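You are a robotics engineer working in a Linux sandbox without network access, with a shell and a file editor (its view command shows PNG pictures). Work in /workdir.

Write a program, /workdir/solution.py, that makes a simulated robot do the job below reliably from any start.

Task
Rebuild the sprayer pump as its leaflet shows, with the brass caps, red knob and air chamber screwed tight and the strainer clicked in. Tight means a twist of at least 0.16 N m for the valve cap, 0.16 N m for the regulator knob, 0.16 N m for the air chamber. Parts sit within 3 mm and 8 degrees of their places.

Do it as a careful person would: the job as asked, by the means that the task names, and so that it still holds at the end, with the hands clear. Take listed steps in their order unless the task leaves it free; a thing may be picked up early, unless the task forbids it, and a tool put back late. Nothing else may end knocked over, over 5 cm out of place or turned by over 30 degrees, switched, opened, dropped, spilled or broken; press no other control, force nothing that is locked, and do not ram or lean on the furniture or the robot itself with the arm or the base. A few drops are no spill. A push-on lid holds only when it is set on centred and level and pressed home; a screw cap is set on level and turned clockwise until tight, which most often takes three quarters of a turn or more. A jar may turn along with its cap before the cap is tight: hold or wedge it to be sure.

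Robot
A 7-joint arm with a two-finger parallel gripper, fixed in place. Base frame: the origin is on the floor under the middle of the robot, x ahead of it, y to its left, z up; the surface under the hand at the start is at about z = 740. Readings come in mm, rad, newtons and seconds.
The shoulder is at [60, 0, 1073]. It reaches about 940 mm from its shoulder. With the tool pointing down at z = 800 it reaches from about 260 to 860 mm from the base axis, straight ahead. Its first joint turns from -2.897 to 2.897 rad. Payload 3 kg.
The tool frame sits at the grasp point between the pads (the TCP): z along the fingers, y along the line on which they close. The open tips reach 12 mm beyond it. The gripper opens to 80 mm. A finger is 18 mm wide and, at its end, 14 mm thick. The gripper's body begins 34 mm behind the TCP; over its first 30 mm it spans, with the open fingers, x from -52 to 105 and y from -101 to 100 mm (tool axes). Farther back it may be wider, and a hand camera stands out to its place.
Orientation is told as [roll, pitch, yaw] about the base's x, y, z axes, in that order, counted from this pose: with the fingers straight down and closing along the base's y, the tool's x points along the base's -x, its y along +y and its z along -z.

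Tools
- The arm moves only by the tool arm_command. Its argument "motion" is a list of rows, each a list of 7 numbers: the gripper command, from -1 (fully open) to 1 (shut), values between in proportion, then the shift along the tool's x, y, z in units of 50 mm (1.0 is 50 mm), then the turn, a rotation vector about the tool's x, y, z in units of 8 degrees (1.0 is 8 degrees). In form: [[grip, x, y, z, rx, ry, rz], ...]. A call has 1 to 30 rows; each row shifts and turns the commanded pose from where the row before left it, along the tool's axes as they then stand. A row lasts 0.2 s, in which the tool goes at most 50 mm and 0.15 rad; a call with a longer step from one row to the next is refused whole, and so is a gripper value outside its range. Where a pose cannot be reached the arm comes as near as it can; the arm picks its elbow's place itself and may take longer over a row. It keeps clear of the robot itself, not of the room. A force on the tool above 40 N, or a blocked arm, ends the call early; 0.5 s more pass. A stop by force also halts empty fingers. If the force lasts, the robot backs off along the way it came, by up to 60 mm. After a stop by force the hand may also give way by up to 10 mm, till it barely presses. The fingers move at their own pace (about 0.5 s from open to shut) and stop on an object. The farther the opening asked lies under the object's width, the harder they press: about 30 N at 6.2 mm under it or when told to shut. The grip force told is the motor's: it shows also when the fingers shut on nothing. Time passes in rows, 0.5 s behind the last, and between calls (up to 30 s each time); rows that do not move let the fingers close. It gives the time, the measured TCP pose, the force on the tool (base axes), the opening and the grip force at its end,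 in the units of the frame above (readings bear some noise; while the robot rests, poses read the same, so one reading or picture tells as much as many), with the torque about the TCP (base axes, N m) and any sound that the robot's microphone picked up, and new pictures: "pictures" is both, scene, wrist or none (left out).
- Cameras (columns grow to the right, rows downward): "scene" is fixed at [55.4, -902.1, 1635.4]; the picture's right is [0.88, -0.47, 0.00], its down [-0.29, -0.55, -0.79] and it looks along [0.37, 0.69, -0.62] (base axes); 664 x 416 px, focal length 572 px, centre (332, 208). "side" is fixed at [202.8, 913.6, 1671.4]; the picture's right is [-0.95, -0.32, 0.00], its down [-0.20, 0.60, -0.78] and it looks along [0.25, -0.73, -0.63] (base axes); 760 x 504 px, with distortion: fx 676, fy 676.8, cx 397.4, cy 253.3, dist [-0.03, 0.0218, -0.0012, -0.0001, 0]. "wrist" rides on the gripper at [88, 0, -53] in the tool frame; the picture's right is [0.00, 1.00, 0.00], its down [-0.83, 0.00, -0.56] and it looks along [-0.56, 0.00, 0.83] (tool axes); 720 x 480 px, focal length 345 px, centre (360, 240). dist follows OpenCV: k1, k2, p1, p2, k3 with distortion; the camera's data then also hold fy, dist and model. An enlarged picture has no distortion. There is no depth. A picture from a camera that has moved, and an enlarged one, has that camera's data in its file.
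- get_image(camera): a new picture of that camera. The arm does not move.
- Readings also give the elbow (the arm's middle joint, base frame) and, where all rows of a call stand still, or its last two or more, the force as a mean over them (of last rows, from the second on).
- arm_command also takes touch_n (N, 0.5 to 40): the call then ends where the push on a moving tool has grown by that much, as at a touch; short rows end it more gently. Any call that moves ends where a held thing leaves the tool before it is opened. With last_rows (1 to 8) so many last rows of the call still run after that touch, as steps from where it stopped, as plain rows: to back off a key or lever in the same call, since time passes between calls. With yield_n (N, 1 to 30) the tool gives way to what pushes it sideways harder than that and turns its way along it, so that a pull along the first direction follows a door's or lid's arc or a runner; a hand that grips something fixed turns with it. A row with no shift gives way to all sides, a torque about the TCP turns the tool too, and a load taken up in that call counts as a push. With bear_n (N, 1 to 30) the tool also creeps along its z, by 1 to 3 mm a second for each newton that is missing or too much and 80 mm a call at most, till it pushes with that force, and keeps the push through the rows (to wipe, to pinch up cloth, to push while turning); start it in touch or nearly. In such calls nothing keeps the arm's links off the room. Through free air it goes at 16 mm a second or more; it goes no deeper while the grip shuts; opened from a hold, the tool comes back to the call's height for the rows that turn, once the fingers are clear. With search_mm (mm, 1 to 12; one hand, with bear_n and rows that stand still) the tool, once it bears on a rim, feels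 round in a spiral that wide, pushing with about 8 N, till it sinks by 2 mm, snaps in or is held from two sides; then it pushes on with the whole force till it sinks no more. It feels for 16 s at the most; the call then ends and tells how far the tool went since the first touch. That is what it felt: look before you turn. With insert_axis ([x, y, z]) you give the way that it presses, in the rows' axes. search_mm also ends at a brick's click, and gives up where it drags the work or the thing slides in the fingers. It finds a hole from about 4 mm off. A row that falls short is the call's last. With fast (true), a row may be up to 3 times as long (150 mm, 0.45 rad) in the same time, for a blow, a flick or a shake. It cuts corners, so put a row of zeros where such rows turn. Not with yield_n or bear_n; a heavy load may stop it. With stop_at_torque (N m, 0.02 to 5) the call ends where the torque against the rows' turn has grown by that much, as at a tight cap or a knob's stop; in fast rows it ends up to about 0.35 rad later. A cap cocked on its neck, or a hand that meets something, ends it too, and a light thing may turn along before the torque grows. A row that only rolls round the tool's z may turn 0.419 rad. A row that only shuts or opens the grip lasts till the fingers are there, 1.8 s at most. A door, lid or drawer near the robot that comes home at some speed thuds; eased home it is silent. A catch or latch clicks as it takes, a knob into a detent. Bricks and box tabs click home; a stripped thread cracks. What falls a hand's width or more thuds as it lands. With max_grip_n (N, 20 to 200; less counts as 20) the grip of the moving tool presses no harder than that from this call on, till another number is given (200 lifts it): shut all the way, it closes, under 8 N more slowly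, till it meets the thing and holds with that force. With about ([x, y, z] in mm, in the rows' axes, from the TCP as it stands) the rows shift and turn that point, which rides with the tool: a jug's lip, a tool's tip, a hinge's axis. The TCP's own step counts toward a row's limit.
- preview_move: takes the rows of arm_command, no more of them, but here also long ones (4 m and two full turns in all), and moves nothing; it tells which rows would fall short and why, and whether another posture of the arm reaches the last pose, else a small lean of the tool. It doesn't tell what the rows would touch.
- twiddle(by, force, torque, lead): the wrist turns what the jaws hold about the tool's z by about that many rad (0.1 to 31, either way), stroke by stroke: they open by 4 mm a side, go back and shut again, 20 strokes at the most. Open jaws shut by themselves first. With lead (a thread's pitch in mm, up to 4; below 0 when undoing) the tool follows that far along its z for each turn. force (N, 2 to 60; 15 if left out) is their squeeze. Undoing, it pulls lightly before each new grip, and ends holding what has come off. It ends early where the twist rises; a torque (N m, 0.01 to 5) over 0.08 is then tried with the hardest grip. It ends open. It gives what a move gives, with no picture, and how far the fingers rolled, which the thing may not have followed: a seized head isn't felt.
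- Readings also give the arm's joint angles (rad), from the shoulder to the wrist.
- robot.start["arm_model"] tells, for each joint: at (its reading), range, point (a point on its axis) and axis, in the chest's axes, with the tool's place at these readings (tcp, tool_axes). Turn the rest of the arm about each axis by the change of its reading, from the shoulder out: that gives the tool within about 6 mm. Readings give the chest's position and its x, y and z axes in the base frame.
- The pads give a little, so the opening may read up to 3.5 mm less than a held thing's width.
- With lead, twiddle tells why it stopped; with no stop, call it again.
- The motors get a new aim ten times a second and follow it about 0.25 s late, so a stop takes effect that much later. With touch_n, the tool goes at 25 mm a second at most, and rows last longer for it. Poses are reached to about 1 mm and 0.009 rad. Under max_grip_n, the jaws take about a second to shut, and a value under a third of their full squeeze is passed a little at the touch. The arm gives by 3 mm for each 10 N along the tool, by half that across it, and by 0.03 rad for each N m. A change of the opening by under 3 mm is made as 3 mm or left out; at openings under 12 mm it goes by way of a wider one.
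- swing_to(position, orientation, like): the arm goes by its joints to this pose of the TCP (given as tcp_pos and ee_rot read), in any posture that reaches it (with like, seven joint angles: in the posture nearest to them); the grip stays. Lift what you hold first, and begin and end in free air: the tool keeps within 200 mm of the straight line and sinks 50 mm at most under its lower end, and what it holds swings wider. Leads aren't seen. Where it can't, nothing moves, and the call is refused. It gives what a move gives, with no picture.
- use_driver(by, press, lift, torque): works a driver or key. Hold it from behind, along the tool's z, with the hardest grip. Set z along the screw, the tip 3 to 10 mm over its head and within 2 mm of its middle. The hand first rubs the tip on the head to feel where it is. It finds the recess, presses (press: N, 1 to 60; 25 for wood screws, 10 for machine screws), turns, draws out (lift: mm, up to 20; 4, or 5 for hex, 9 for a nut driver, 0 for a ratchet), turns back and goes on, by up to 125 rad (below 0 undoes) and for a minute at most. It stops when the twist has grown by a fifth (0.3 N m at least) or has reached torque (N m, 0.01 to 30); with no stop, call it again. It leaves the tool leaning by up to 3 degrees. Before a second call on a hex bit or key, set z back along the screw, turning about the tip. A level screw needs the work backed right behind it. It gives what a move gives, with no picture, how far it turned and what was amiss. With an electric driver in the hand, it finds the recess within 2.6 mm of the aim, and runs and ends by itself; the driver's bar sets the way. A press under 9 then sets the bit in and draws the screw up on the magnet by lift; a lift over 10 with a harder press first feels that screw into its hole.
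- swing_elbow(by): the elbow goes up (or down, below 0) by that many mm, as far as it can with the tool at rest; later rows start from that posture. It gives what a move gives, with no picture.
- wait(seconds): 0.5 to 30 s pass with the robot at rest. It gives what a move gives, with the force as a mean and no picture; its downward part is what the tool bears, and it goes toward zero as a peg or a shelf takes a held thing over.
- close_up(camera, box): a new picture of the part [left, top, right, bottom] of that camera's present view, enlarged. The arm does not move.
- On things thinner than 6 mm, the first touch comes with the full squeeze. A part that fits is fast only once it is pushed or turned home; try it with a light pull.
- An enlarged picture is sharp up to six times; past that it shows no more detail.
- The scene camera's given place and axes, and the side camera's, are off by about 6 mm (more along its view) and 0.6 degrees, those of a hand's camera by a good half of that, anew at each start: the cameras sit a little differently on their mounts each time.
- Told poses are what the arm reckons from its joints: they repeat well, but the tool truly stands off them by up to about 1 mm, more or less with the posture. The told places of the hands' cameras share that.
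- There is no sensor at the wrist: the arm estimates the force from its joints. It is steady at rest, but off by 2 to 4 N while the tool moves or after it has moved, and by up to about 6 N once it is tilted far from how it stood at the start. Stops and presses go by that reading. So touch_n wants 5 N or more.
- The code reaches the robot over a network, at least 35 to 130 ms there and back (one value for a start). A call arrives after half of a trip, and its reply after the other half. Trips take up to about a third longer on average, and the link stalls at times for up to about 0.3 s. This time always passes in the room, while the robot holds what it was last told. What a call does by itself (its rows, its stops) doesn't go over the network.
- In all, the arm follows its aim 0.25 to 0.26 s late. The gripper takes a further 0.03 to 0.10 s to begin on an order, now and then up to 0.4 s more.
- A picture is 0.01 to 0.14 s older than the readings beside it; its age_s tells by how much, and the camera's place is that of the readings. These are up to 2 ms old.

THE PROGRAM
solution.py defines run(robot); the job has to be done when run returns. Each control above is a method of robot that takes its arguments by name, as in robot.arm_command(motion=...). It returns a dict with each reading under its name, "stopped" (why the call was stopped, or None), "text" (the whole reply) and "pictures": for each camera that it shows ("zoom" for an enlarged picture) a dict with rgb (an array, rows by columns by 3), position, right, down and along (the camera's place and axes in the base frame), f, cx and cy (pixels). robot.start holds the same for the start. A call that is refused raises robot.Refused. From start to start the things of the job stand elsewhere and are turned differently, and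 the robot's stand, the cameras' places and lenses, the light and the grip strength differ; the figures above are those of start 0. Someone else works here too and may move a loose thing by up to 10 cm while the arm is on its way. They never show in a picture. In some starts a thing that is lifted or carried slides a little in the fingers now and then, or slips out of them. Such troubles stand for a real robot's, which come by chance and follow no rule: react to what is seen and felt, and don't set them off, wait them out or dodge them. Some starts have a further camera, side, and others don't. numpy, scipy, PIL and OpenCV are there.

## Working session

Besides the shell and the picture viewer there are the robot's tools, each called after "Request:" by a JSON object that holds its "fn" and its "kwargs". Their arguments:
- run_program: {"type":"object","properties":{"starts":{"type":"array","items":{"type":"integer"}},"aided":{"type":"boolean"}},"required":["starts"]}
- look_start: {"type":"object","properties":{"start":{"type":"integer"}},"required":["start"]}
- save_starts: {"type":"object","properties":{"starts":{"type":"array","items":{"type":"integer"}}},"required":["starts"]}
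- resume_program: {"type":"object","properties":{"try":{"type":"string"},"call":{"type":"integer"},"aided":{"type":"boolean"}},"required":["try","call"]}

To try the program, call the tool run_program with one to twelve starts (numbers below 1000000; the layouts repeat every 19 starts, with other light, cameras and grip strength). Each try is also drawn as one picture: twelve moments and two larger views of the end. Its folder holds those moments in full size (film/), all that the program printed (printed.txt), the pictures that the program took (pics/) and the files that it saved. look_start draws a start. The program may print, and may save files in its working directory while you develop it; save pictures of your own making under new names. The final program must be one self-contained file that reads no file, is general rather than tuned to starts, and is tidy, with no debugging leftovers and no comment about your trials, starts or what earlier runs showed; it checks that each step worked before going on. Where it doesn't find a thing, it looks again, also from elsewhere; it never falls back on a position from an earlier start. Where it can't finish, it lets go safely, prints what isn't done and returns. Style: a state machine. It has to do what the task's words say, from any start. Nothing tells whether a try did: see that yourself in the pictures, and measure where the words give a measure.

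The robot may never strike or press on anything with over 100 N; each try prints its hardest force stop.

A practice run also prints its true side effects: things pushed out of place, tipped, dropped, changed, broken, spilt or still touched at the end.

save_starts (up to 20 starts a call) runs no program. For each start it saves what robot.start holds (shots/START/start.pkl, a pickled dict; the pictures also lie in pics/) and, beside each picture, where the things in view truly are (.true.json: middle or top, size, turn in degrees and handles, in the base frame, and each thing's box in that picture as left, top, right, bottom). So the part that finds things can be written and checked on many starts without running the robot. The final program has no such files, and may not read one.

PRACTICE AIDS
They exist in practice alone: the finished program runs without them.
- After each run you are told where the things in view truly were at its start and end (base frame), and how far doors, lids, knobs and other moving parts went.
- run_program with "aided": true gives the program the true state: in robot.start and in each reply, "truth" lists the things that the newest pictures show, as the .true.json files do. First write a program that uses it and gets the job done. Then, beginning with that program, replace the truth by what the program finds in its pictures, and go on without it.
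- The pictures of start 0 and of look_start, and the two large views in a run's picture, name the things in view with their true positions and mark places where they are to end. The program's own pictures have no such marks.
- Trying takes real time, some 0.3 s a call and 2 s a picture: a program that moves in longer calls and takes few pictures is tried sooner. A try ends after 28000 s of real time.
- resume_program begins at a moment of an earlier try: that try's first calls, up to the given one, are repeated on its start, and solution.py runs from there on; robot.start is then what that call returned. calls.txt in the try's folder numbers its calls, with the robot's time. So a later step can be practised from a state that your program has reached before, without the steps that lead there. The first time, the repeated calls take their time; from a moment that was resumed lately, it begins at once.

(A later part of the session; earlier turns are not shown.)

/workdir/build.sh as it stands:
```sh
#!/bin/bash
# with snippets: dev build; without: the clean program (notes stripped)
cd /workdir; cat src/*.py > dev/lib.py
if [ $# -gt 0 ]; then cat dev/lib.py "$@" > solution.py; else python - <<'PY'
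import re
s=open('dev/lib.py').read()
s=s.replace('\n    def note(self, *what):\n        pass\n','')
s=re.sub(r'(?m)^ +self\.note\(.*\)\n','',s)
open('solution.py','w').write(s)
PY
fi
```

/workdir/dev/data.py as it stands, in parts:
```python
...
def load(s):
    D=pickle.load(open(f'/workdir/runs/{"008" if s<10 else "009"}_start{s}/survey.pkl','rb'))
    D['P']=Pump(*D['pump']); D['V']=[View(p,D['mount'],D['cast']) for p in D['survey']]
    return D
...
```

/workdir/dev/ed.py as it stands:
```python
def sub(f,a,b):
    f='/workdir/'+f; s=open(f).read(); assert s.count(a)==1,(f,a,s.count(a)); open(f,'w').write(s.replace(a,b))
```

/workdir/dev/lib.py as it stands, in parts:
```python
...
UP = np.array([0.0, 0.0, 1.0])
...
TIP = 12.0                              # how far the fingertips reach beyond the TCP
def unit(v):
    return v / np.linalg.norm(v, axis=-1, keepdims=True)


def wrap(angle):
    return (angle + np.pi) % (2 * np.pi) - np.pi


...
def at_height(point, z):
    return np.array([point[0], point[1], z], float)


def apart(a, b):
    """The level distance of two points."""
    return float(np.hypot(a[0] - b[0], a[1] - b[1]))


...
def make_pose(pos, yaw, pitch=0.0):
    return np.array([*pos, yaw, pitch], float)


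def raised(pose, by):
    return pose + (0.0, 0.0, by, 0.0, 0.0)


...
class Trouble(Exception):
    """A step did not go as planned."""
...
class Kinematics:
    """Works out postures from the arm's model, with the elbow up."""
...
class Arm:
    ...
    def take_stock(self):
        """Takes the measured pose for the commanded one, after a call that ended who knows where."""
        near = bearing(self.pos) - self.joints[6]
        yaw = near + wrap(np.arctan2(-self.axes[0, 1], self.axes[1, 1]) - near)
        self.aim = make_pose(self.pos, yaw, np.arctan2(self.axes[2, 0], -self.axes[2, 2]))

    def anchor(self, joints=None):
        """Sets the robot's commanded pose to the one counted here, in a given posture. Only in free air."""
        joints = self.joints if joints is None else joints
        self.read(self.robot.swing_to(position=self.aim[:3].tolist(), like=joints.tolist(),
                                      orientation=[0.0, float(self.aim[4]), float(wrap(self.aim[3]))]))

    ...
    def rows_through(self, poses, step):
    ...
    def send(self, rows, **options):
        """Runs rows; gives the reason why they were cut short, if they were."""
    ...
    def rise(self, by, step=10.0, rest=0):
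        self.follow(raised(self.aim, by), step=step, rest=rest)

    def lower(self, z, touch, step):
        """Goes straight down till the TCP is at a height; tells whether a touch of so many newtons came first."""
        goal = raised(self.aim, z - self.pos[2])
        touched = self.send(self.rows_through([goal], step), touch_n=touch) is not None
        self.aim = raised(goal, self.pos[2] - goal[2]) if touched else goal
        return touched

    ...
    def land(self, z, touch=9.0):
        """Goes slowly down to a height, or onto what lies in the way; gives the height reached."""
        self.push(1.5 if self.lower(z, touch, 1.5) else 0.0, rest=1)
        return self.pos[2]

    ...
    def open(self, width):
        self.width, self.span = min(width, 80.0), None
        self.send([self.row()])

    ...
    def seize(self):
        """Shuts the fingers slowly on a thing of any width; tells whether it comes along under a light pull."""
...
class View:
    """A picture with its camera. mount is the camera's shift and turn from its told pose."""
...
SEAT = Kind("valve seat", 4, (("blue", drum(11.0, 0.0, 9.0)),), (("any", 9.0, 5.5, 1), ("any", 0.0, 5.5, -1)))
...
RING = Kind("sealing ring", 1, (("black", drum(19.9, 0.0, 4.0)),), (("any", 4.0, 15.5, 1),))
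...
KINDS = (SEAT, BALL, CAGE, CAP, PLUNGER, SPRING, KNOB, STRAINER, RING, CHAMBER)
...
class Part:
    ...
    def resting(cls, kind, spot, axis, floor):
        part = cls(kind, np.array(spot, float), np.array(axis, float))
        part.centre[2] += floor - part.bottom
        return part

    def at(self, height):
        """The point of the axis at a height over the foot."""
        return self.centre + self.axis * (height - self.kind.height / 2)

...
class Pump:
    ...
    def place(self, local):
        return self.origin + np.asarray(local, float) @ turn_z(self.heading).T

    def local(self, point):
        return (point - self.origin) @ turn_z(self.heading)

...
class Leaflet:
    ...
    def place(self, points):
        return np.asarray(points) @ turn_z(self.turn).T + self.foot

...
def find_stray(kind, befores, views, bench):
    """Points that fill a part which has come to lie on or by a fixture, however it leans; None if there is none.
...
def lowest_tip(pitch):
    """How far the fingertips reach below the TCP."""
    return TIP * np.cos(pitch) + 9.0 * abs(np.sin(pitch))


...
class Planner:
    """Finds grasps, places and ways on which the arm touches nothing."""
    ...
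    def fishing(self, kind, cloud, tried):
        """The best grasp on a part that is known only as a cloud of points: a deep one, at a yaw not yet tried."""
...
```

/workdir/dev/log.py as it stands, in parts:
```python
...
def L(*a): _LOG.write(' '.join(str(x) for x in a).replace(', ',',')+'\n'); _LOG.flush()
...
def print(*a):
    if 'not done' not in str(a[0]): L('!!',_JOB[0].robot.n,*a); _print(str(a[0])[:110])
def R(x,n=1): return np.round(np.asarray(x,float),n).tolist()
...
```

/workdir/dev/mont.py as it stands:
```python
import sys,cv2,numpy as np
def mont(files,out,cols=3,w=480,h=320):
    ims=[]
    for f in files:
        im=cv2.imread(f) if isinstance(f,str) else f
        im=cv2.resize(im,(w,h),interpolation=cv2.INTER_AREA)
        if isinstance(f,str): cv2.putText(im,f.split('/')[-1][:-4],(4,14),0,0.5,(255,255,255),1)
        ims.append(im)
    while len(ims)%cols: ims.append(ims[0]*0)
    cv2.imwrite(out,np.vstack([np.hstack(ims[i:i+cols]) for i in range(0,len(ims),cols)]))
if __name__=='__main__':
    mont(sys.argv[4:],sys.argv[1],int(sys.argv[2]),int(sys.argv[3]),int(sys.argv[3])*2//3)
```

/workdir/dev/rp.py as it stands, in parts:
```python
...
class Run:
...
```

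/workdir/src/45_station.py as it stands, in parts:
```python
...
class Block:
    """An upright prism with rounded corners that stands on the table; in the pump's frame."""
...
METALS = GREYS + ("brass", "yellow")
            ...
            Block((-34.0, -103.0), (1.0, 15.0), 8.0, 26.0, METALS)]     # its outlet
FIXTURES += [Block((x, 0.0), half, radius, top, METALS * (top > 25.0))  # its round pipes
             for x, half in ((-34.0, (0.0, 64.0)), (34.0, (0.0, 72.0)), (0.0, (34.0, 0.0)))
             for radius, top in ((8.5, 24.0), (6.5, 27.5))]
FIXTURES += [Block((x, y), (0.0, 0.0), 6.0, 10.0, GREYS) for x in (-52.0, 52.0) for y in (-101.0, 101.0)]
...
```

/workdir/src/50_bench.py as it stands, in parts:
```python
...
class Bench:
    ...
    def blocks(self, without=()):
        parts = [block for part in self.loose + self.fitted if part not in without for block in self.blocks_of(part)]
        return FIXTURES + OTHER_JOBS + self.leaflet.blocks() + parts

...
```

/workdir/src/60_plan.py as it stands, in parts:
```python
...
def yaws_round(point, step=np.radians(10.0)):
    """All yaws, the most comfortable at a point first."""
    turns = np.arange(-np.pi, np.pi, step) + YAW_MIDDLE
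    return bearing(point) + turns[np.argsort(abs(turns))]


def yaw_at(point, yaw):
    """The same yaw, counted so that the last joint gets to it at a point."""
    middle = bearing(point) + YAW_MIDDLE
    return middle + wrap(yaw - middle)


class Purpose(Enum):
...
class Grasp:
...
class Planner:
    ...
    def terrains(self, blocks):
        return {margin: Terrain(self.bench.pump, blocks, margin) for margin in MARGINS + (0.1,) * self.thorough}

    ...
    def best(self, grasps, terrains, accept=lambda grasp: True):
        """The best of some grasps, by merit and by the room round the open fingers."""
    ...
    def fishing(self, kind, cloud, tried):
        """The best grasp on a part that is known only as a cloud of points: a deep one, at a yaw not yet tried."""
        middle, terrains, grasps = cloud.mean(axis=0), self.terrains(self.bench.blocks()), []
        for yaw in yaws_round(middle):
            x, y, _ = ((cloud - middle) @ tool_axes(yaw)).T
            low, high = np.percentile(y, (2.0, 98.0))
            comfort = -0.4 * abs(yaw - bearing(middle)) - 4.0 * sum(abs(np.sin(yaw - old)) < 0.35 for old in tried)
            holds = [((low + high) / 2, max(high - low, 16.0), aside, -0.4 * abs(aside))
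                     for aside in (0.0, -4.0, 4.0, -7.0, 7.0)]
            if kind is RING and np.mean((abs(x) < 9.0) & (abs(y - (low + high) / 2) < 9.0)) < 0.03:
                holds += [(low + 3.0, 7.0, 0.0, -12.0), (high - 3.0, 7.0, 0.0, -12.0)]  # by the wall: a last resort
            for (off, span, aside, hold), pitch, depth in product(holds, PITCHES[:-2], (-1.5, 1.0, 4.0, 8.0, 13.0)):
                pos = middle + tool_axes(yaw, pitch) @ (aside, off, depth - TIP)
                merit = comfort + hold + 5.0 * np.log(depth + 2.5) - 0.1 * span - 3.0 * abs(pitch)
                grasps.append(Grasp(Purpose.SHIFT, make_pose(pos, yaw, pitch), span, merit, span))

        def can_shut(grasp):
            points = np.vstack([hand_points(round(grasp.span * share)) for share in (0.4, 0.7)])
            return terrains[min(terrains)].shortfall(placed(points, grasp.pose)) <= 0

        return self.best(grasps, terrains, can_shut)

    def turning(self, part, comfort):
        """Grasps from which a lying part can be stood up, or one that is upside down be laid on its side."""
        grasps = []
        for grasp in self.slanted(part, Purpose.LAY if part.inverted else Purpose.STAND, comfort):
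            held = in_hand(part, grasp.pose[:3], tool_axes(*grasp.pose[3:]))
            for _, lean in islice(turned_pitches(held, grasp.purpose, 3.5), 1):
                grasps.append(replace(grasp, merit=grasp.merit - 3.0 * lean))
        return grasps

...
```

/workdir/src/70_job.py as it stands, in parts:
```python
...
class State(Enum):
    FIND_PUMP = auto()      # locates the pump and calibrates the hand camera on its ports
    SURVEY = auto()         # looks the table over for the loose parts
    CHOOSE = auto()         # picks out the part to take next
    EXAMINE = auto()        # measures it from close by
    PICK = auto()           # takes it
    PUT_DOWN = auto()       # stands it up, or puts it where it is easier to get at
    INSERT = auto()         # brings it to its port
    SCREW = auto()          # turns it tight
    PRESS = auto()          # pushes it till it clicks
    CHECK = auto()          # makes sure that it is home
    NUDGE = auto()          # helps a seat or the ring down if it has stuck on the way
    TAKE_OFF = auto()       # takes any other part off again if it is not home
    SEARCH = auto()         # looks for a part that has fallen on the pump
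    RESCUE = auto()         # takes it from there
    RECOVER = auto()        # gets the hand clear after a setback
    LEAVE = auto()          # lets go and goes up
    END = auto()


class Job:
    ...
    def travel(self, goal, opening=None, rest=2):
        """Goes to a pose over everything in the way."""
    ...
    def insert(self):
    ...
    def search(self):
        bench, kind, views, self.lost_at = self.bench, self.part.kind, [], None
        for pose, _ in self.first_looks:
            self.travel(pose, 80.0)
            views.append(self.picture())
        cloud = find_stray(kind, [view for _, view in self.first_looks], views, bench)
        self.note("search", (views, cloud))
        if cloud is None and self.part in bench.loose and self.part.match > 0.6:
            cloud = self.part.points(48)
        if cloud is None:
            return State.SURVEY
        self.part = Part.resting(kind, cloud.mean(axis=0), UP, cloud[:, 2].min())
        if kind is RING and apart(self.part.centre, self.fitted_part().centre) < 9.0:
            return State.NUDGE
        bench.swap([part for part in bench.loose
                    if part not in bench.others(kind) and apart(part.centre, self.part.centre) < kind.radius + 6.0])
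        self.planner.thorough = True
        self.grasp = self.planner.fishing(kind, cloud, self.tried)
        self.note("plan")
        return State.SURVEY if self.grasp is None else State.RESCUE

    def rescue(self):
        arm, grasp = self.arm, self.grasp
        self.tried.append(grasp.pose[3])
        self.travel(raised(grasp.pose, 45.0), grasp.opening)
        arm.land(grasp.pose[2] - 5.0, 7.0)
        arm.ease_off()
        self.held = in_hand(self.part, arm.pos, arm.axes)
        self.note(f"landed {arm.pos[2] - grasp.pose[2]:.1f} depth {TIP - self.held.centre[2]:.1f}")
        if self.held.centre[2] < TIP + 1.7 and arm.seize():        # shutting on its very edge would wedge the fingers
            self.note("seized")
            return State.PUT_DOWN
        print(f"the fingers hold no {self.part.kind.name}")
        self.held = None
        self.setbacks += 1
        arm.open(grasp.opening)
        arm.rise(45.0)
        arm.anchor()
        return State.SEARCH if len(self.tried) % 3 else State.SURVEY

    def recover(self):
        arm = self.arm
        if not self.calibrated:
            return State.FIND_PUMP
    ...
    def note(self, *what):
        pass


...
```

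```bash
cd /workdir && cat dev/ed.py && python - <<'E'
import sys; sys.path.insert(0,'dev')
from ed import sub
sub('src/60_plan.py',"""        middle, terrains, grasps = cloud.mean(axis=0), self.terrains(self.bench.blocks()), []
        for yaw in yaws_round(middle):
""","""        middle, terrains, grasps = cloud.mean(axis=0), self.terrains(self.bench.blocks()), []
        least = 16.0 if kind is RING else 2.0 * kind.radius - 1.0
        for yaw in yaws_round(middle):
""")
sub('src/60_plan.py',"max(high - low, 16.0), aside","max(high - low, least), aside")
sub('src/70_job.py',"self.part = Part.resting(kind, cloud.mean(axis=0), UP, cloud[:, 2].min())","self.part = Part(kind, cloud.mean(axis=0), UP)")
sub('src/70_job.py',"""        if self.held.centre[2] < TIP + 1.7 and arm.seize():        # shutting on its very edge would wedge the fingers
""","""        deep = self.held.centre[2] < TIP + max(1.7, 0.4 * min(self.part.kind.height, 20.0))
        if deep and arm.seize():        # shutting on its very edge would wedge the fingers
""")
E
grep -h -E 'search \(|landed|seized' runs/035_*/log.txt runs/036_*/log.txt runs/041_*/log.txt 2>/dev/null | cut -c1-110 | awk '!(/search/ && /truth\[\]/)' | head -90
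```

```text
def sub(f,a,b):
    f='/workdir/'+f; s=open(f).read(); assert s.count(a)==1,(f,a,s.count(a)); open(f,'w').write(s.replace(a,b))
324s #243 ball search (1103,[12,-38,29]) truth[([-85,56,8],0),([12,-39,29],153)]
341s #249 ball landed -0.6 z773.4 o19.9 F[-1.0,0.0,1.0]
345s #251 ball seized z793.6 o14.3 F[0.0,-0.0,-1.0]
1180s #699 plunger search (639,[35,74,55]) truth[([-150,-30,14],0)]
1199s #705 plunger landed -0.2 z807.7 o20.4 F[-0.0,-0.0,0.0]
1220s #720 plunger search (630,[35,74,55]) truth[([-150,-30,14],0)]
1239s #726 plunger landed -1.3 z807.7 o22.7 F[0.0,0.0,-1.0]
1261s #741 plunger search (626,[35,75,54]) truth[([-150,-30,14],0)]
1482s #881 knob landed -5.5 z754.6 o49.6 F[-0.0,1.0,-0.0]
1485s #883 knob seized z774.5 o38.4 F[-1.0,2.0,-2.0]
1951s #1143 ring search (1634,[15,-130,8]) truth[([17,-132,2],180)]
1967s #1148 ring landed -3.4 z753.4 o15.1 F[-0.0,1.0,2.0]
1991s #1164 ring search (1572,[22,-131,8]) truth[([25,-132,2],180)]
2007s #1170 ring landed -1.8 z758.0 o18.9 F[1.0,2.0,1.0]
2030s #1185 ring search (1552,[23,-131,8]) truth[([26,-132,2],180)]
2050s #1191 ring landed -1.8 z756.4 o14.7 F[-0.0,-1.0,1.0]
2102s #1231 ring search (1976,[20,-132,9]) truth[([20,-136,5],10)]
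2118s #1236 ring landed -4.3 z752.6 o15.1 F[1.0,-0.0,-1.0]
2122s #1238 ring seized z772.8 o5.9 F[0.0,0.0,-1.0]
209s #150 seat search (1657,[0,-54,28]) truth[([1,-53,25],0)]
225s #156 seat landed -2.6 z773.2 o27.7 F[4.0,-0.0,2.0]
229s #158 seat seized z793.0 o20.7 F[1.0,-1.0,0.0]
214s #157 seat search (808,[-68,66,11]) truth[([-74,66,4],0)]
233s #163 seat landed -2.0 z756.4 o27.3 F[-2.0,1.0,1.0]
236s #165 seat seized z776.0 o20.5 F[-1.0,1.0,-1.0]
385s #293 ball search (643,[-87,89,11]) truth[([-87,87,8],167),([81,115,8],0)]
402s #299 ball landed -3.5 z753.2 o27.5 F[0.0,-0.0,1.0]
405s #301 ball seized z774.3 o14.3 F[0.0,0.0,-1.0]
492s #372 ball search (755,[78,114,11]) truth[([78,112,8],0)]
510s #378 ball landed -3.9 z753.6 o27.8 F[-0.0,1.0,1.0]
513s #380 ball seized z773.5 o14.3 F[0.0,1.0,-2.0]
662s #481 cage search (4588,[28,115,16]) truth[([28,113,16],103)]
681s #487 cage landed -3.8 z761.6 o30.8 F[-3.0,0.0,3.0]
684s #489 cage seized z780.8 o20.8 F[-1.0,1.0,-2.0]
909s #650 cap search (620,[34,73,57]) truth[([-156,52,11],0)]
927s #656 cap landed -2.2 z807.3 o21.1 F[-1.0,1.0,0.0]
949s #671 cap search (585,[33,73,58]) truth[([-156,52,11],0)]
965s #677 cap landed -3.0 z809.8 o35.6 F[-1.0,1.0,-1.0]
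987s #692 cap search (575,[34,73,57]) truth[([-156,52,11],0)]
1005s #697 cap landed -4.2 z806.8 o27.0 F[-1.0,1.0,3.0]
1470s #913 cap landed -1.6 z807.4 o21.3 F[-1.0,1.0,1.0]
1508s #934 cap landed -1.4 z807.7 o29.2 F[-1.0,1.0,1.0]
1545s #955 cap landed -2.8 z808.6 o40.8 F[-1.0,1.0,-0.0]
1669s #1027 cap landed -2.6 z808.8 o42.1 F[-1.0,1.0,-0.0]
1709s #1048 cap landed -2.1 z807.5 o22.7 F[0.0,2.0,2.0]
1747s #1069 cap landed -1.1 z807.9 o29.4 F[0.0,1.0,1.0]
1872s #1141 cap landed -1.3 z807.5 o23.2 F[-1.0,2.0,1.0]
1910s #1162 cap landed -2.5 z809.3 o42.9 F[0.0,1.0,0.0]
713s #512 cage search (1662,[-59,172,16]) truth[([-68,176,11],90)]
729s #517 cage landed -4.0 z753.8 o38.1 F[0.0,-1.0,2.0]
733s #519 cage seized z774.0 o24.1 F[0.0,-1.0,-1.0]
1679s #977 strainer landed -5.0 z755.2 o54.8 F[-0.0,-3.0,0.0]
1682s #979 strainer seized z775.7 o30.3 F[-1.0,-2.0,-1.0]
1830s #1085 ring search (1648,[8,-136,8]) truth[([9,-139,6],169)]
1850s #1090 ring landed -3.0 z754.0 o18.9 F[1.0,-2.0,0.0]
1854s #1092 ring seized z773.9 o6.3 F[0.0,-1.0,-1.0]
206s #135 seat search (1486,[-5,-33,28]) truth[([-5,-33,25],0)]
223s #141 seat landed 0.8 z781.2 o24.0 F[2.0,2.0,-0.0]
252s #162 seat search (1503,[-2,-32,28]) truth[([-2,-32,25],0)]
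268s #168 seat landed 1.1 z781.3 o24.2 F[2.0,3.0,0.0]
292s #184 seat search (1480,[3,-33,28]) truth[([3,-34,25],0)]
309s #190 seat landed -2.3 z777.5 o25.0 F[0.0,2.0,1.0]
312s #192 seat seized z798.1 o20.2 F[-1.0,3.0,-1.0]
1233s #717 plunger search (2019,[-81,-38,22]) truth[([78,181,14],0)]
1246s #721 plunger landed 34.3 z794.9 o45.0 F[0.0,4.0,1.0]
1266s #735 plunger search (2546,[-82,-37,21]) truth[([78,181,14],0)]
1281s #740 plunger landed 30.0 z790.5 o43.0 F[-2.0,2.0,0.0]
1301s #754 plunger search (153,[-75,-30,19]) truth[([78,181,14],0)]
1314s #759 plunger landed 38.3 z795.6 o32.5 F[-0.0,0.0,1.0]
1778s #1008 ring landed -1.3 z754.0 o18.5 F[-2.0,1.0,1.0]
1801s #1023 ring search (2377,[41,-129,9]) truth[([43,-129,5],170)]
1818s #1029 ring landed -2.5 z754.9 o15.0 F[-3.0,0.0,4.0]
1821s #1031 ring seized z775.0 o6.0 F[-0.0,-0.0,-1.0]
1877s #1073 ring search (1492,[60,-189,10]) truth[([71,-192,2],0)]
1893s #1079 ring landed -2.9 z752.5 o55.0 F[-0.0,-0.0,5.0]
1896s #1081 ring seized z772.0 o16.0 F[0.0,1.0,0.0]
304s #174 seat search (1987,[12,38,29]) truth[([12,38,25],0)]
323s #180 seat landed 2.1 z783.3 o24.8 F[-0.0,0.0,-3.0]
347s #195 seat search (2008,[12,38,29]) truth[([12,38,25],0)]
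363s #201 seat landed 2.1 z786.2 o24.9 F[-0.0,-1.0,1.0]
387s #216 seat search (2001,[12,38,29]) truth[([12,38,25],0)]
405s #221 seat landed -3.5 z781.5 o25.3 F[-2.0,-0.0,-2.0]
437s #242 seat search (2002,[13,38,29]) truth[([13,38,25],0)]
456s #248 seat landed 2.0 z783.2 o24.4 F[1.0,-0.0,1.0]
480s #263 seat search (2053,[13,38,29]) truth[([13,38,25],0)]
496s #269 seat landed 1.8 z785.8 o25.5 F[0.0,-1.0,-1.0]
520s #284 seat search (2028,[13,38,29]) truth[([13,38,25],0)]
539s #289 seat landed -2.0 z781.8 o25.1 F[-0.0,-1.0,-2.0]
570s #310 seat search (2028,[13,38,29]) truth[([13,38,25],0)]
589s #316 seat landed 1.8 z785.9 o25.5 F[-1.0,0.0,-2.0]
```

```bash
cd /workdir && python - <<'E'
import sys; sys.path.insert(0,'dev')
from ed import sub
sub('src/70_job.py',"self.part = Part(kind, cloud.mean(axis=0), UP)","self.part = Part.resting(kind, cloud.mean(axis=0), UP, np.percentile(cloud[:, 2], 10.0))")
sub('src/70_job.py',"""        deep = self.held.centre[2] < TIP + max(1.7, 0.4 * min(self.part.kind.height, 20.0))
        if deep and arm.seize():        # shutting on its very edge would wedge the fingers
""","""        shoulder = self.held.at(0.7 * min(self.part.kind.height, 2.0 * self.part.kind.radius))
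        if shoulder[2] < TIP and arm.seize():       # shutting on its very edge would wedge the fingers
""")
E
./build.sh dev/log.py; cat dev/t33.py; cat dev/rp.py; ls runs | tail -20
```

```text
import sys,time; sys.path.insert(0,'/workdir/dev')
from t32 import *
st=pickle.load(open('/workdir/shots/0/start.pkl','rb')); K=Kinematics(st)
for s,kind,A,Bv,B,T in cases(sys.argv[1].split(',')):
    if len(sys.argv)>2 and kind.name.split()[-1] not in sys.argv[2].split(','): continue
    t=time.time(); C=find_stray(kind,A,Bv,B); t1=time.time()-t
    c=np.array(T[-1]['centre']) if T else None
    out=f'{s[-2:]} {kind.name.split()[-1]:7} true {T and (B.pump.local(c).round().tolist(),T[-1]["tilt"])} '
    if C is not None:
        if kind is RING: B.fitted=[Part.resting(k,B.pump.rim(p),UP,740+HOME[k]) for k,p in STEPS[:-2]]
        P=Planner(K,B); P.thorough=True; g=P.fishing(kind,C,[]); B.fitted=[]
        m=C.mean(0); out+=f'n{len(C)} err {((m-c)@turn_z(B.pump.heading) if T else B.pump.local(m)).round().tolist()} '
        out+= f'y{g.pose[3]-B.pump.heading:.1f} p{g.pose[4]:.1f} w{g.span:.0f} o{g.opening} tip{g.pose[2]-lowest_tip(g.pose[4])-740:.0f}' if g else 'NO GRASP'
    print(out.replace('.0,',',').replace('.0]',']'),f't{t1:.0f}/{time.time()-t:.0f}')
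"""helpers: pictures of a run"""
import sys,pickle,json,glob,cv2,numpy as np; sys.path.insert(0,'/workdir/dev')
from lib import *
from mont import mont
class Run:
    def __init__(s,name):
        s.d=f'/workdir/runs/{name}'; s.D=pickle.load(open(s.d+'/rec.pkl','rb')); r=s.D['rec'][0]
        s.mount,s.cast=r['mount'],r['cast']; s.bench=Bench(Pump(*s.D['pump']),Leaflet(*s.D['leaflet']))
        s.files=sorted(glob.glob(s.d+'/pics/*.png'),key=lambda f:int(f.split('/')[-1].split('_')[0]))
    def view(s,f):
        j=json.load(open(f[:-4]+'.json')); j={k:np.array(v) if isinstance(v,list) else v for k,v in j.items()}
        j['rgb']=cv2.imread(f)[...,::-1]; return View(j,s.mount,s.cast)
def draw(im,v,p,c=(0,255,0)):
    for pts,_,_ in p.outline(v):
        for x in v.project(pts): cv2.circle(im,tuple(int(a) for a in x),1,c,-1)
    return im
def bgr(v): return np.ascontiguousarray(v.rgb[...,::-1]).astype(np.uint8)
037_start92
037_start93
037_start94
038_start63
038_start77
038_start89
039_start63
039_start70
039_start72
039_start77
039_start89
040_start63
040_start77
040_start89
041_start100
041_start95
041_start96
041_start97
041_start98
041_start99
```

```bash
cd /workdir && cat > dev/t55.py <<'E'
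import sys,time; sys.path.insert(0,'/workdir/dev')
from rp import *
KN={k.name:k for k in KINDS}
for name in sys.argv[1:]:
    try: r=Run(name)
    except Exception as e: print(name,'no',e); continue
    last=None
    for S in r.D.get('search',[]):
        if not S['truth'] or S['truth']==last: continue
        last=S['truth']; kind=KN[S['kind']]
        B=replace(r.bench,fitted=[Part(KN[k],c,UP) for k,c in S['fitted']],loose=[Part(KN[k],c,a) for k,c,a in S['loose']])
        A=[View(p,r.mount,r.cast) for p in S['before']]; V=[View(p,r.mount,r.cast) for p in S['pics']]
        C=find_stray(kind,A,V,B)
        if C is None: print(name,kind.name,'none',S['truth']); continue
        print(name[-5:],kind.name.split()[-1],B.pump.local(C.mean(0)).round().tolist(),'min %.1f p10 %.1f p90 %.1f'%tuple(np.percentile(C[:,2],(0,10,90))-740),str(S['truth']).replace('.0',''))
E
timeout 500 python dev/t55.py 036_start77 036_start78 036_start79 036_start80 036_start81 041_start95 041_start96 041_start97 041_start98 041_start99 041_start100 2>&1 | cut -c1-130 | head -50
```

```text
art79 seat [12.0, 38.0, 26.0] min 17.5 p10 19.0 p90 34.0 [([12, 38, 25], 0)]
art79 seat [13.0, 38.0, 26.0] min 17.5 p10 19.0 p90 34.0 [([13, 38, 25], 0)]
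art79 seat [13.0, 36.0, 26.0] min 17.5 p10 19.0 p90 34.0 [([12, 36, 25], 0)]
art80 seat [-59.0, 160.0, 8.0] min -2.0 p10 -0.5 p90 16.0 [([-63, 163, 4], 180)]
art80 ring [66.0, -171.0, 8.0] min -2.0 p10 -2.0 p90 20.5 [([83, -173, 2], 0)]
036_start80 sealing ring none [([108.0, -179.0, 2.0], 0)]
art81 ring [27.0, -64.0, 46.0] min 2.5 p10 35.5 p90 59.5 [([32, -68, 54], 43)]
art95 ring [31.0, -124.0, 6.0] min -2.0 p10 -0.5 p90 17.5 [([34, -119, 7], 166)]
art96 cage [-8.0, 30.0, 30.0] min 17.5 p10 19.0 p90 41.5 [([-8, 31, 32], 180)]
art96 cage [-7.0, 30.0, 30.0] min 17.5 p10 19.0 p90 41.5 [([-7, 31, 32], 180)]
art96 cage [-5.0, 29.0, 30.0] min 17.5 p10 19.0 p90 41.5 [([-6, 30, 32], 180)]
art97 seat [18.0, 30.0, 27.0] min 17.5 p10 19.0 p90 35.5 [([17, 30, 29], 155)]
art98 cage [-94.0, -15.0, 15.0] min -2.0 p10 4.0 p90 23.5 [([-101, -16, 11], 180)]
041_start98 regulator plunger none [([-217.0, -41.0, 9.0], 105)]
art98 ring [16.0, -122.0, 8.0] min -2.0 p10 -0.5 p90 19.0 [([18, -120, 6], 13)]
rt100 seat [-1.0, -28.0, 25.0] min 16.0 p10 17.5 p90 32.5 [([-2, -28, 25], 180)]
```

```bash
cd /workdir && python - <<'E'
import sys; sys.path.insert(0,'dev')
from ed import sub
sub('src/45_station.py',"""FIXTURES += [Block((x, 0.0), half, radius, top, METALS * (top > 25.0))  # its round pipes""","""FIXTURES += [Block((x, 0.0), half, radius, top, METALS * (top == 28.0))     # its round pipes""")
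sub('src/45_station.py',"for radius, top in ((8.5, 24.0), (6.5, 27.5))]","for radius, top in ((8.5, 24.5), (6.8, 28.0), (4.0, 31.0))]")
E
./build.sh dev/log.py; cat > dev/t56.py <<'E'
import sys,time; sys.path.insert(0,'/workdir/dev')
from rp import *
st=pickle.load(open('/workdir/shots/0/start.pkl','rb')); K=Kinematics(st)
KN={k.name:k for k in KINDS}
for name in sys.argv[1:]:
    try: r=Run(name)
    except Exception as e: print(name,'no',e); continue
    last=None
    for S in r.D.get('search',[])[:3]:
        if not S['truth'] or S['truth']==last: continue
        last=S['truth']; kind=KN[S['kind']]
        B=replace(r.bench,fitted=[Part(KN[k],c,UP) for k,c in S['fitted']],loose=[Part(KN[k],c,a) for k,c,a in S['loose']])
        A=[View(p,r.mount,r.cast) for p in S['before']]; V=[View(p,r.mount,r.cast) for p in S['pics']]
        C=find_stray(kind,A,V,B)
        if C is None: continue
        B.loose=[p for p in B.loose if apart(p.centre,C.mean(0))>kind.radius+6]
        P=Planner(K,B); P.thorough=True; tried=[]; out=[]
        for i in range(3):
            g=P.fishing(kind,C,tried)
            if g is None: out.append('NONE'); break
            tried.append(g.pose[3])
            out.append(f'{B.pump.local(g.pose[:3]).round().tolist()} y{wrap(g.pose[3]-B.pump.heading):.1f} p{g.pose[4]:.1f} o{g.opening} tip{g.pose[2]-lowest_tip(g.pose[4])-740:.0f}'.replace('.0,',',').replace('.0]',']'))
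        print(name[-5:],kind.name.split()[-1],str(S['truth']).replace('.0',''),' | '.join(out))
E
timeout 550 python dev/t56.py 036_start78 036_start79 041_start96 041_start97 041_start100 2>&1 | cut -c1-230 | head -50
```

```text
art79 seat [([12, 38, 25], 0)] [5, 39, 37] y0.0 p0.0 o26 tip25 | [5, 39, 37] y0.0 p0.0 o26 tip25 | [5, 39, 37] y0.0 p0.0 o26 tip25
art96 cage [([-8, 31, 32], 180)] [-8, 31, 44] y-1.6 p0.0 o25 tip32 | [-1, 29, 44] y-0.0 p0.0 o31 tip32 | [-8, 31, 44] y-1.6 p0.0 o25 tip32
art96 cage [([-7, 31, 32], 180)] [-7, 30, 44] y-1.6 p0.0 o25 tip32 | [-0, 29, 44] y-0.1 p0.0 o30 tip32 | [-7, 30, 44] y-1.6 p0.0 o25 tip32
art97 seat [([17, 30, 29], 155)] NONE
rt100 seat [([-2, -28, 25], 180)] NONE
```

```bash
cd /workdir && cat dev/near.py; sed -n 60,135p src/45_station.py; cat src/50_bench.py
```

```text
# ---- test: leave some parts near the base
def setup(job):
    rng=np.random.default_rng(job.seed); insert=job.insert; done=set()
    def f():
        key=job.todo[0]; arm=job.arm
        if key not in done and key in [(SEAT,'valve 2'),(BALL,'valve 2'),(CAGE,'valve 1'),(CAGE,'valve 3'),(CAP,'valve 2'),(SPRING,'regulator'),(KNOB,'regulator')]:
            done.add(key); pump=job.bench.pump
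            for _ in range(60):
                spot=pump.place((rng.uniform(-375,-310),rng.uniform(-150,150),0)); pitch=rng.uniform(0.3,1.0)
                yaw=bearing(spot)+rng.uniform(-1.2,1.2); pose=make_pose(spot+UP*(resting_height(job.held,pitch)+2),yaw,pitch)
                if np.hypot(*spot[:2])<365 and not job.kinematics.out_of_range(pose) and job.planner.route(arm.aim,raised(pose,10),50,job.held): break
            job.travel(raised(pose,10)); arm.lower(pose[2],6.0,3.0); arm.open(arm.opening+14); arm.rise(50)
            L(f'INJECT #{job.robot.n}',key[0].name,R(pump.local(arm.pos),0),f'r{np.hypot(*spot[:2]):.0f}')
            raise Trouble('the part has slipped out of the fingers')
        return insert()
    job.insert=f
        return self.place([corner + (0.0, side * self.HALF_WIDTH, 0.0) for side in (1, -1)
                           for corner in (np.zeros(3), self.RISE * self.LENGTH, level(0.0) * self.DEPTH)])

    def blocks(self):
        steps = np.r_[np.arange(0.0, 40.0, 1.0), np.arange(40.0, self.DEPTH + 1.0, 4.0)]
        return [Block(self.place(((near + far) / 2, 0.0, 0.0))[:2], ((far - near) / 2, self.HALF_WIDTH), 0.0,
                      min(far * np.tan(self.SLOPE), self.LENGTH * self.RISE[2]), turn=self.turn)
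                for near, far in zip(steps, steps[1:])]

    @classmethod
    def find(cls, sights, pump):
        """The place at which its edges best part paper from wood."""
        edge = [((0.0, y, 0.0), cls.RISE, -level(0.0)) for y in np.arange(-190.0, 191.0, 20.0)]
        edge += [(cls.RISE * up + (0.0, side * cls.HALF_WIDTH, 0.0), (0.0, -side, 0.0), (0.0, side, 0.0))
                 for up in np.arange(10.0, 150.0, 12.0) for side in (1.0, -1.0)]
        points, inward, outside = np.moveaxis(np.array(edge), 1, 0)
        papers = [cv2.GaussianBlur(sight.like["steel"], (0, 0), 1.5) for sight in sights]

        def contrast(leaflet):
            total = 0.0
            for sight, paper in zip(sights, papers):
                on, off = (sight.view.project(pump.place(leaflet.place(points + gap * way)))
                           for way in (inward, outside))
                total += np.sum((sample(paper, on) - sample(paper, off))[sight.decides(on, "steel")])
            return total

        best = cls()
        for step, counts, gap in ((6.0, (10, 0, 6), 5.0), (5.0, (0, 40, 0), 4.0), (2.0, (3, 2, 3), 4.0),
                                  (0.7, (3, 1, 3), 1.5)):
            steps = np.stack(np.meshgrid(*(np.arange(-n, n + 1) * step for n in counts)), axis=-1).reshape(-1, 3)
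            best = max((cls(np.add(best.foot, (x, y, 0.0)), best.turn + turn / 250.0) for x, y, turn in steps),
                       key=contrast)
        return best


def finger_shells(opening):
    """The corners of the fingers' convex pieces, in the tool's frame."""
    pad = corners((-9.0, 0.0, -6.0), (9.0, 14.0, TIP))
    link = np.vstack([corners((-9.0, 1.0, -5.0), (9.0, 15.0, -6.0)), corners((-11.0, 0.0, -24.0), (11.0, 28.0, -42.0))])
    return [(shell + (0.0, opening / 2, 0.0)) * (1.0, side, 1.0) for shell in (pad, link) for side in (1.0, -1.0)]


# ------------------------------------------------------------------------------- finding parts

def ramp(values, low, high):
    return np.clip(2.0 * (values - low) / (high - low) - 1.0, -1.0, 1.0)


def local_mean(image, weights, size):
    """The weighted mean of an image over about size pixels round each pixel."""
    shape = image.shape[::-1]
    small = [cv2.resize(layer.astype(np.float32), (shape[0] // 8, shape[1] // 8), interpolation=cv2.INTER_AREA)
             for layer in (image * weights, weights)]
    total, share = (cv2.GaussianBlur(layer, (0, 0), size / 8.0) + 0.01 * layer.mean() for layer in small)
    return cv2.resize(total / share, shape)


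def likeness(view):
    """For each colour how much each pixel looks like it, from -1 to 1, judged against the wood near it."""
    red, blue, light = view.tints()
    warmth, yellowness = red - blue, -blue - 1.15 * red
    size = 25.0 * view.scale(view.on_plane(np.array([view.width, view.height]) / 2, TABLE_Z))
    wood = (abs(yellowness) < 0.08) & (abs(warmth - 0.47) < 0.13)
    if wood.mean() > 0.03:
        wood_warmth, light = local_mean(warmth, wood, size), light - local_mean(light, wood, size)
    else:
        wood_warmth, light = 0.5, light - np.median(light)
    every = np.minimum.reduce
    like = {"steel": every([ramp(warmth, wood_warmth - 0.02, wood_warmth - 0.17), ramp(warmth, -0.2, -0.05),
                            ramp(yellowness, 0.3, 0.15)]),
            "blue": every([ramp(blue, -0.1, 0.16), ramp(red, 0.3, 0.0)]),
            "green": every([ramp(red, -0.02, -0.35), ramp(blue, 0.05, -0.15)]),
            "red": every([ramp(red, 0.36, 0.7), ramp(blue, -0.9, -0.5)]),
            "brass": every([ramp(yellowness, 0.12, 0.36), ramp(yellowness, 1.3, 1.0), ramp(red, -0.2, -0.08)]),
            "yellow": every([ramp(yellowness, 0.4, 0.9), ramp(red, -0.2, -0.08)])}
    like["red"] = np.maximum(like["red"], every([ramp(red + blue, 0.08, 0.24), ramp(red, 0.08, 0.2),


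CLOSE_TRUST = 1.1       # only a look from close by earns a part more trust than this


class Terrain:
    """The heights of all that stands on the table, widened by a margin."""
    CORNER, SIZE = np.array([-600.0, -800.0]), (1600, 1100)

    def __init__(self, pump, blocks, margin, floor=1.2):
        self.pump = pump
        self.heights = np.full(self.SIZE, floor, np.float32)
        for block in sorted(blocks, key=lambda b: b.top):
            paint(self.heights, block.points(margin)[:24, :2] - self.CORNER, float(max(block.top + margin, floor)))

    def depths(self, points):
        """How far under its surface each point lies."""
        local = self.pump.local(points)
        columns, rows = np.round(np.clip(local[:, :2] - self.CORNER, 0, np.subtract(self.SIZE[::-1], 1))).astype(int).T
        return self.heights[rows, columns] - local[:, 2]

    def shortfall(self, points):
        """By how much points must be raised to be clear; 0 or less if they are."""
        return float(self.depths(points).max())

    def hides(self, points, eye):
        """For each point, whether it stands between that and an eye."""
        ways = (eye - points) / (eye[2] - points[:, 2:])
        return np.any([self.depths(points + ways * rise) > 0 for rise in np.arange(4.0, 90.0, 5.0)], axis=0)


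@dataclass
class Bench:
    """What is known of the table: the pump, the parts fitted to it and the loose ones."""
    pump: Pump
    leaflet: Leaflet = field(default_factory=Leaflet)
    loose: list = field(default_factory=list)
    fitted: list = field(default_factory=list)
    refuted: list = field(default_factory=list)     # parts that a close look did not find where they seemed to be
    upset: set = field(default_factory=set)         # kinds of which a part has been out of the hand's control

    def blocks_of(self, part):
        blocks, axis = [], part.axis @ turn_z(self.pump.heading)
        for _, profile in part.kind.pieces:
            low, high, radius = profile[0][0], profile[-1][0], max(r for _, r in profile)
            middle = self.pump.local(part.at((low + high) / 2))
            top = self.pump.local(part.rings(profile, 16))[:, 2].max()
            run = np.hypot(*axis[:2]) * (high - low) / 2
            rounding = radius * abs(axis[2])
            blocks.append(Block(middle[:2], (run, radius - rounding), rounding, top, turn=np.arctan2(axis[1], axis[0])))
        return blocks

    def blocks(self, without=()):
        parts = [block for part in self.loose + self.fitted if part not in without for block in self.blocks_of(part)]
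        return FIXTURES + OTHER_JOBS + self.leaflet.blocks() + parts

    def terrain(self, margin, without=()):
        return Terrain(self.pump, self.blocks(without), margin)

    def airway(self):
        """The terrain for travel, which also keeps over loose parts that are not where they were seen."""
        return Terrain(self.pump, self.blocks(), margin=12.0, floor=49.0)

    def sight(self, view, opening):
        """A view in which all but the loose parts is accounted for."""
        sight = Sight(view, opening)
        for block in FIXTURES:
            if block.colours:
                sight.ignore(self.pump.place(block.points()), block.colours)
        for part in self.fitted:
            sight.ignore(part.points())
        for points in [self.leaflet.points()] + [block.points() for block in OTHER_JOBS[:2]]:
            sight.hidden |= sight.covered(self.pump.place(points), 1.5)
        spots = self.pump.local(view.on_plane(view.grid(), self.pump.origin[2]))[..., :2]
        sight.hidden |= np.any((spots < TABLE_AREA[0]) | (spots > TABLE_AREA[1]), axis=-1)
        return sight

    def hide_foreground(self, sight, part):
        """Rules out those pixels of a sight in which something may stand in front of a part."""
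        others = [block for other in self.loose + self.fitted if other is not part for block in self.blocks_of(other)]
        eye = sight.view.eye
        for block in FIXTURES + others:
            points = self.pump.place(block.points())
            nearer = np.min((points - part.centre) @ unit(at_height(part.centre - eye, 0.0))) < 0.0
            if nearer and points[:, 2].max() > part.bottom + 2.0 and apart(points.mean(axis=0), part.centre) < 150.0:
                sight.hidden |= sight.covered(points, 1.0)

    def floor_at(self, view, pixel, rise):
        """The height of what a part rests on, if its middle is seen at a pixel and lies so far above that."""
        for block in (RING_BAR, RACK, RED_PLATE):
            floor = self.pump.origin[2] + block.top
            if block.holds(self.pump.local(view.on_plane(pixel, floor + rise)), 3.0):
                return floor
        return self.pump.origin[2]

    def update(self, sight):
        """Takes in what a sight shows of the loose parts: they may be new, moved or gone."""
        self.loose = [part for part in self.loose if sight.shown_share(part) < 0.9 or sight.colour_share(part) > 0.25]
        for part in self.loose:
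            if sight.shown_share(part) < 0.7:
                sight.ignore(part.points())
        for part in find_parts(sight, self):
            if part.match < 0.48 or sight.shown_share(part) < 0.4:
                continue
            part.trust = part.match * sight.shown_share(part) ** 2 * sight.view.scale(part.centre) ** 0.3
            if any(overlap(part, other) and part.trust < 1.15 * other.trust for other in self.refuted):
                continue
            rivals = [other for other in self.loose if overlap(part, other)]
            if all(part.trust > other.trust or sight.colour_share(other) < 0.5 < sight.shown_share(other)
                   for other in rivals):
                self.swap(rivals, [part])

    def swap(self, old, new=()):
        self.loose = [part for part in self.loose if part not in old] + list(new)

    def left(self, kind):
        return kind.count - sum(part.kind is kind for part in self.fitted)

    def unfitted(self):
        return [kind for kind in KINDS if self.left(kind)]

    def stock(self, kind):
        """The loose parts of a kind, as many as there should be, the surest first."""
        parts = [part for part in self.loose if part.kind is kind]
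        return sorted(parts, key=lambda part: -part.trust)[:self.left(kind)]

    def others(self, kind):
        """The loose parts that are surely of another kind."""
        return [part for other in KINDS for part in self.stock(other) if other is not kind and part.trust > 0.5]

    def surplus(self):
        """Things seen only from afar that are one too many of their kind, the surest first."""
        parts = [part for part in self.loose if part not in self.stock(part.kind) and part.trust < CLOSE_TRUST]
        return sorted(parts, key=lambda part: -part.trust)

    def missing(self):
        return [kind for kind in KINDS if len(self.stock(kind)) < self.left(kind)]


def overlap(a, b):
    """Whether two parts would stand in each other, so that they must be one thing."""
    spines = [np.array([part.at(height) for height in np.linspace(0.25, 0.75, 4) * part.kind.height])[:, :2]
              for part in (a, b)]
    gap = np.linalg.norm(spines[0][:, None] - spines[1], axis=-1).min()
    return gap < 0.6 * sum(min(max(r for _, r in profile) for _, profile in part.kind.pieces) for part in (a, b))
```

```bash
cd /workdir && python - <<'E'
import sys; sys.path.insert(0,'dev')
from ed import sub
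sub('src/60_plan.py','''    def turning(self, part, comfort):
''','''    def dragging(self, part, goal):
        """The best way to set the shut fingertips on the top of a part, to draw it towards a goal."""
        top = part.at(part.kind.height + 2.0) + UP * TIP
        way, yaw = unit(at_height(goal - top, 0.0)), yaw_at(top, self.bench.pump.heading)
        return self.best([Grasp(Purpose.SHIFT, make_pose(top + way * ahead, yaw), 0.0, -ahead, 0.0)
                          for ahead in np.arange(2.0, 13.0, 2.0)], self.terrains(self.bench.blocks()))

    def turning(self, part, comfort):
''')
sub('src/70_job.py','''    RESCUE = auto()         # takes it from there
''','''    DRAG = auto()           # draws it out of a nook
    RESCUE = auto()         # takes it from there
''')
sub('src/70_job.py','''        self.note("plan")
        return State.SURVEY if self.grasp is None else State.RESCUE

''','''        self.note("plan")
        x, y, _ = bench.pump.local(self.part.centre)
        if kind is SEAT and abs(x) < 28.0 and abs(y) < 46.0:
            return State.DRAG
        return State.SURVEY if self.grasp is None else State.RESCUE

    def drag(self):
        """Draws a seat that has sunk among the pipes to where the fingers get round it."""
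        arm, pump = self.arm, self.bench.pump
        goal = pump.place((0.0, np.copysign(58.0, pump.local(self.part.centre)[1]), 0.0))
        stance = self.planner.dragging(self.part, goal)
        if stance is None:
            raise Trouble("there is no room for the fingertips on the seat")
        self.setbacks += 1
        self.travel(raised(stance.pose, 45.0), 0.0)
        arm.land(stance.pose[2] - 5.0, 7.0)
        self.note("on top")
        arm.send(arm.rows_through([make_pose(at_height(goal, arm.aim[2]), arm.aim[3])], 2.0), bear_n=7.0)
        self.note("dragged")
        arm.take_stock()
        arm.rise(45.0)
        arm.anchor()
        return State.SEARCH

''')
E
cat > dev/deck.py <<'E'

# ---- test: leave the seats on the deck among the pipes; stop after the seats
def setup(job):
    rng=np.random.default_rng(job.seed); insert=job.insert; done=set(); job.todo[4:]=[]
    def f():
        key=job.todo[0]; arm=job.arm
        if key not in done:
            done.add(key); pump=job.bench.pump
            spot=pump.place((rng.uniform(-19,19),rng.uniform(17,45)*rng.choice([-1,1]),0))
            pose=make_pose(spot+UP*(TIP+40),yaw_at(spot,pump.heading+np.pi/2*0))
            job.travel(raised(pose,40)); arm.lower(pose[2],6.0,3.0); arm.open(arm.opening+8); arm.rise(50)
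            L(f'INJECT #{job.robot.n}',key[0].name,R(pump.local(arm.pos),0))
            raise Trouble('the part has slipped out of the fingers')
        return insert()
    job.insert=f
E
./build.sh dev/log.py dev/deck.py; python -c "import solution"; rm -f log.txt trace.txt
```

```text
(no output)
```

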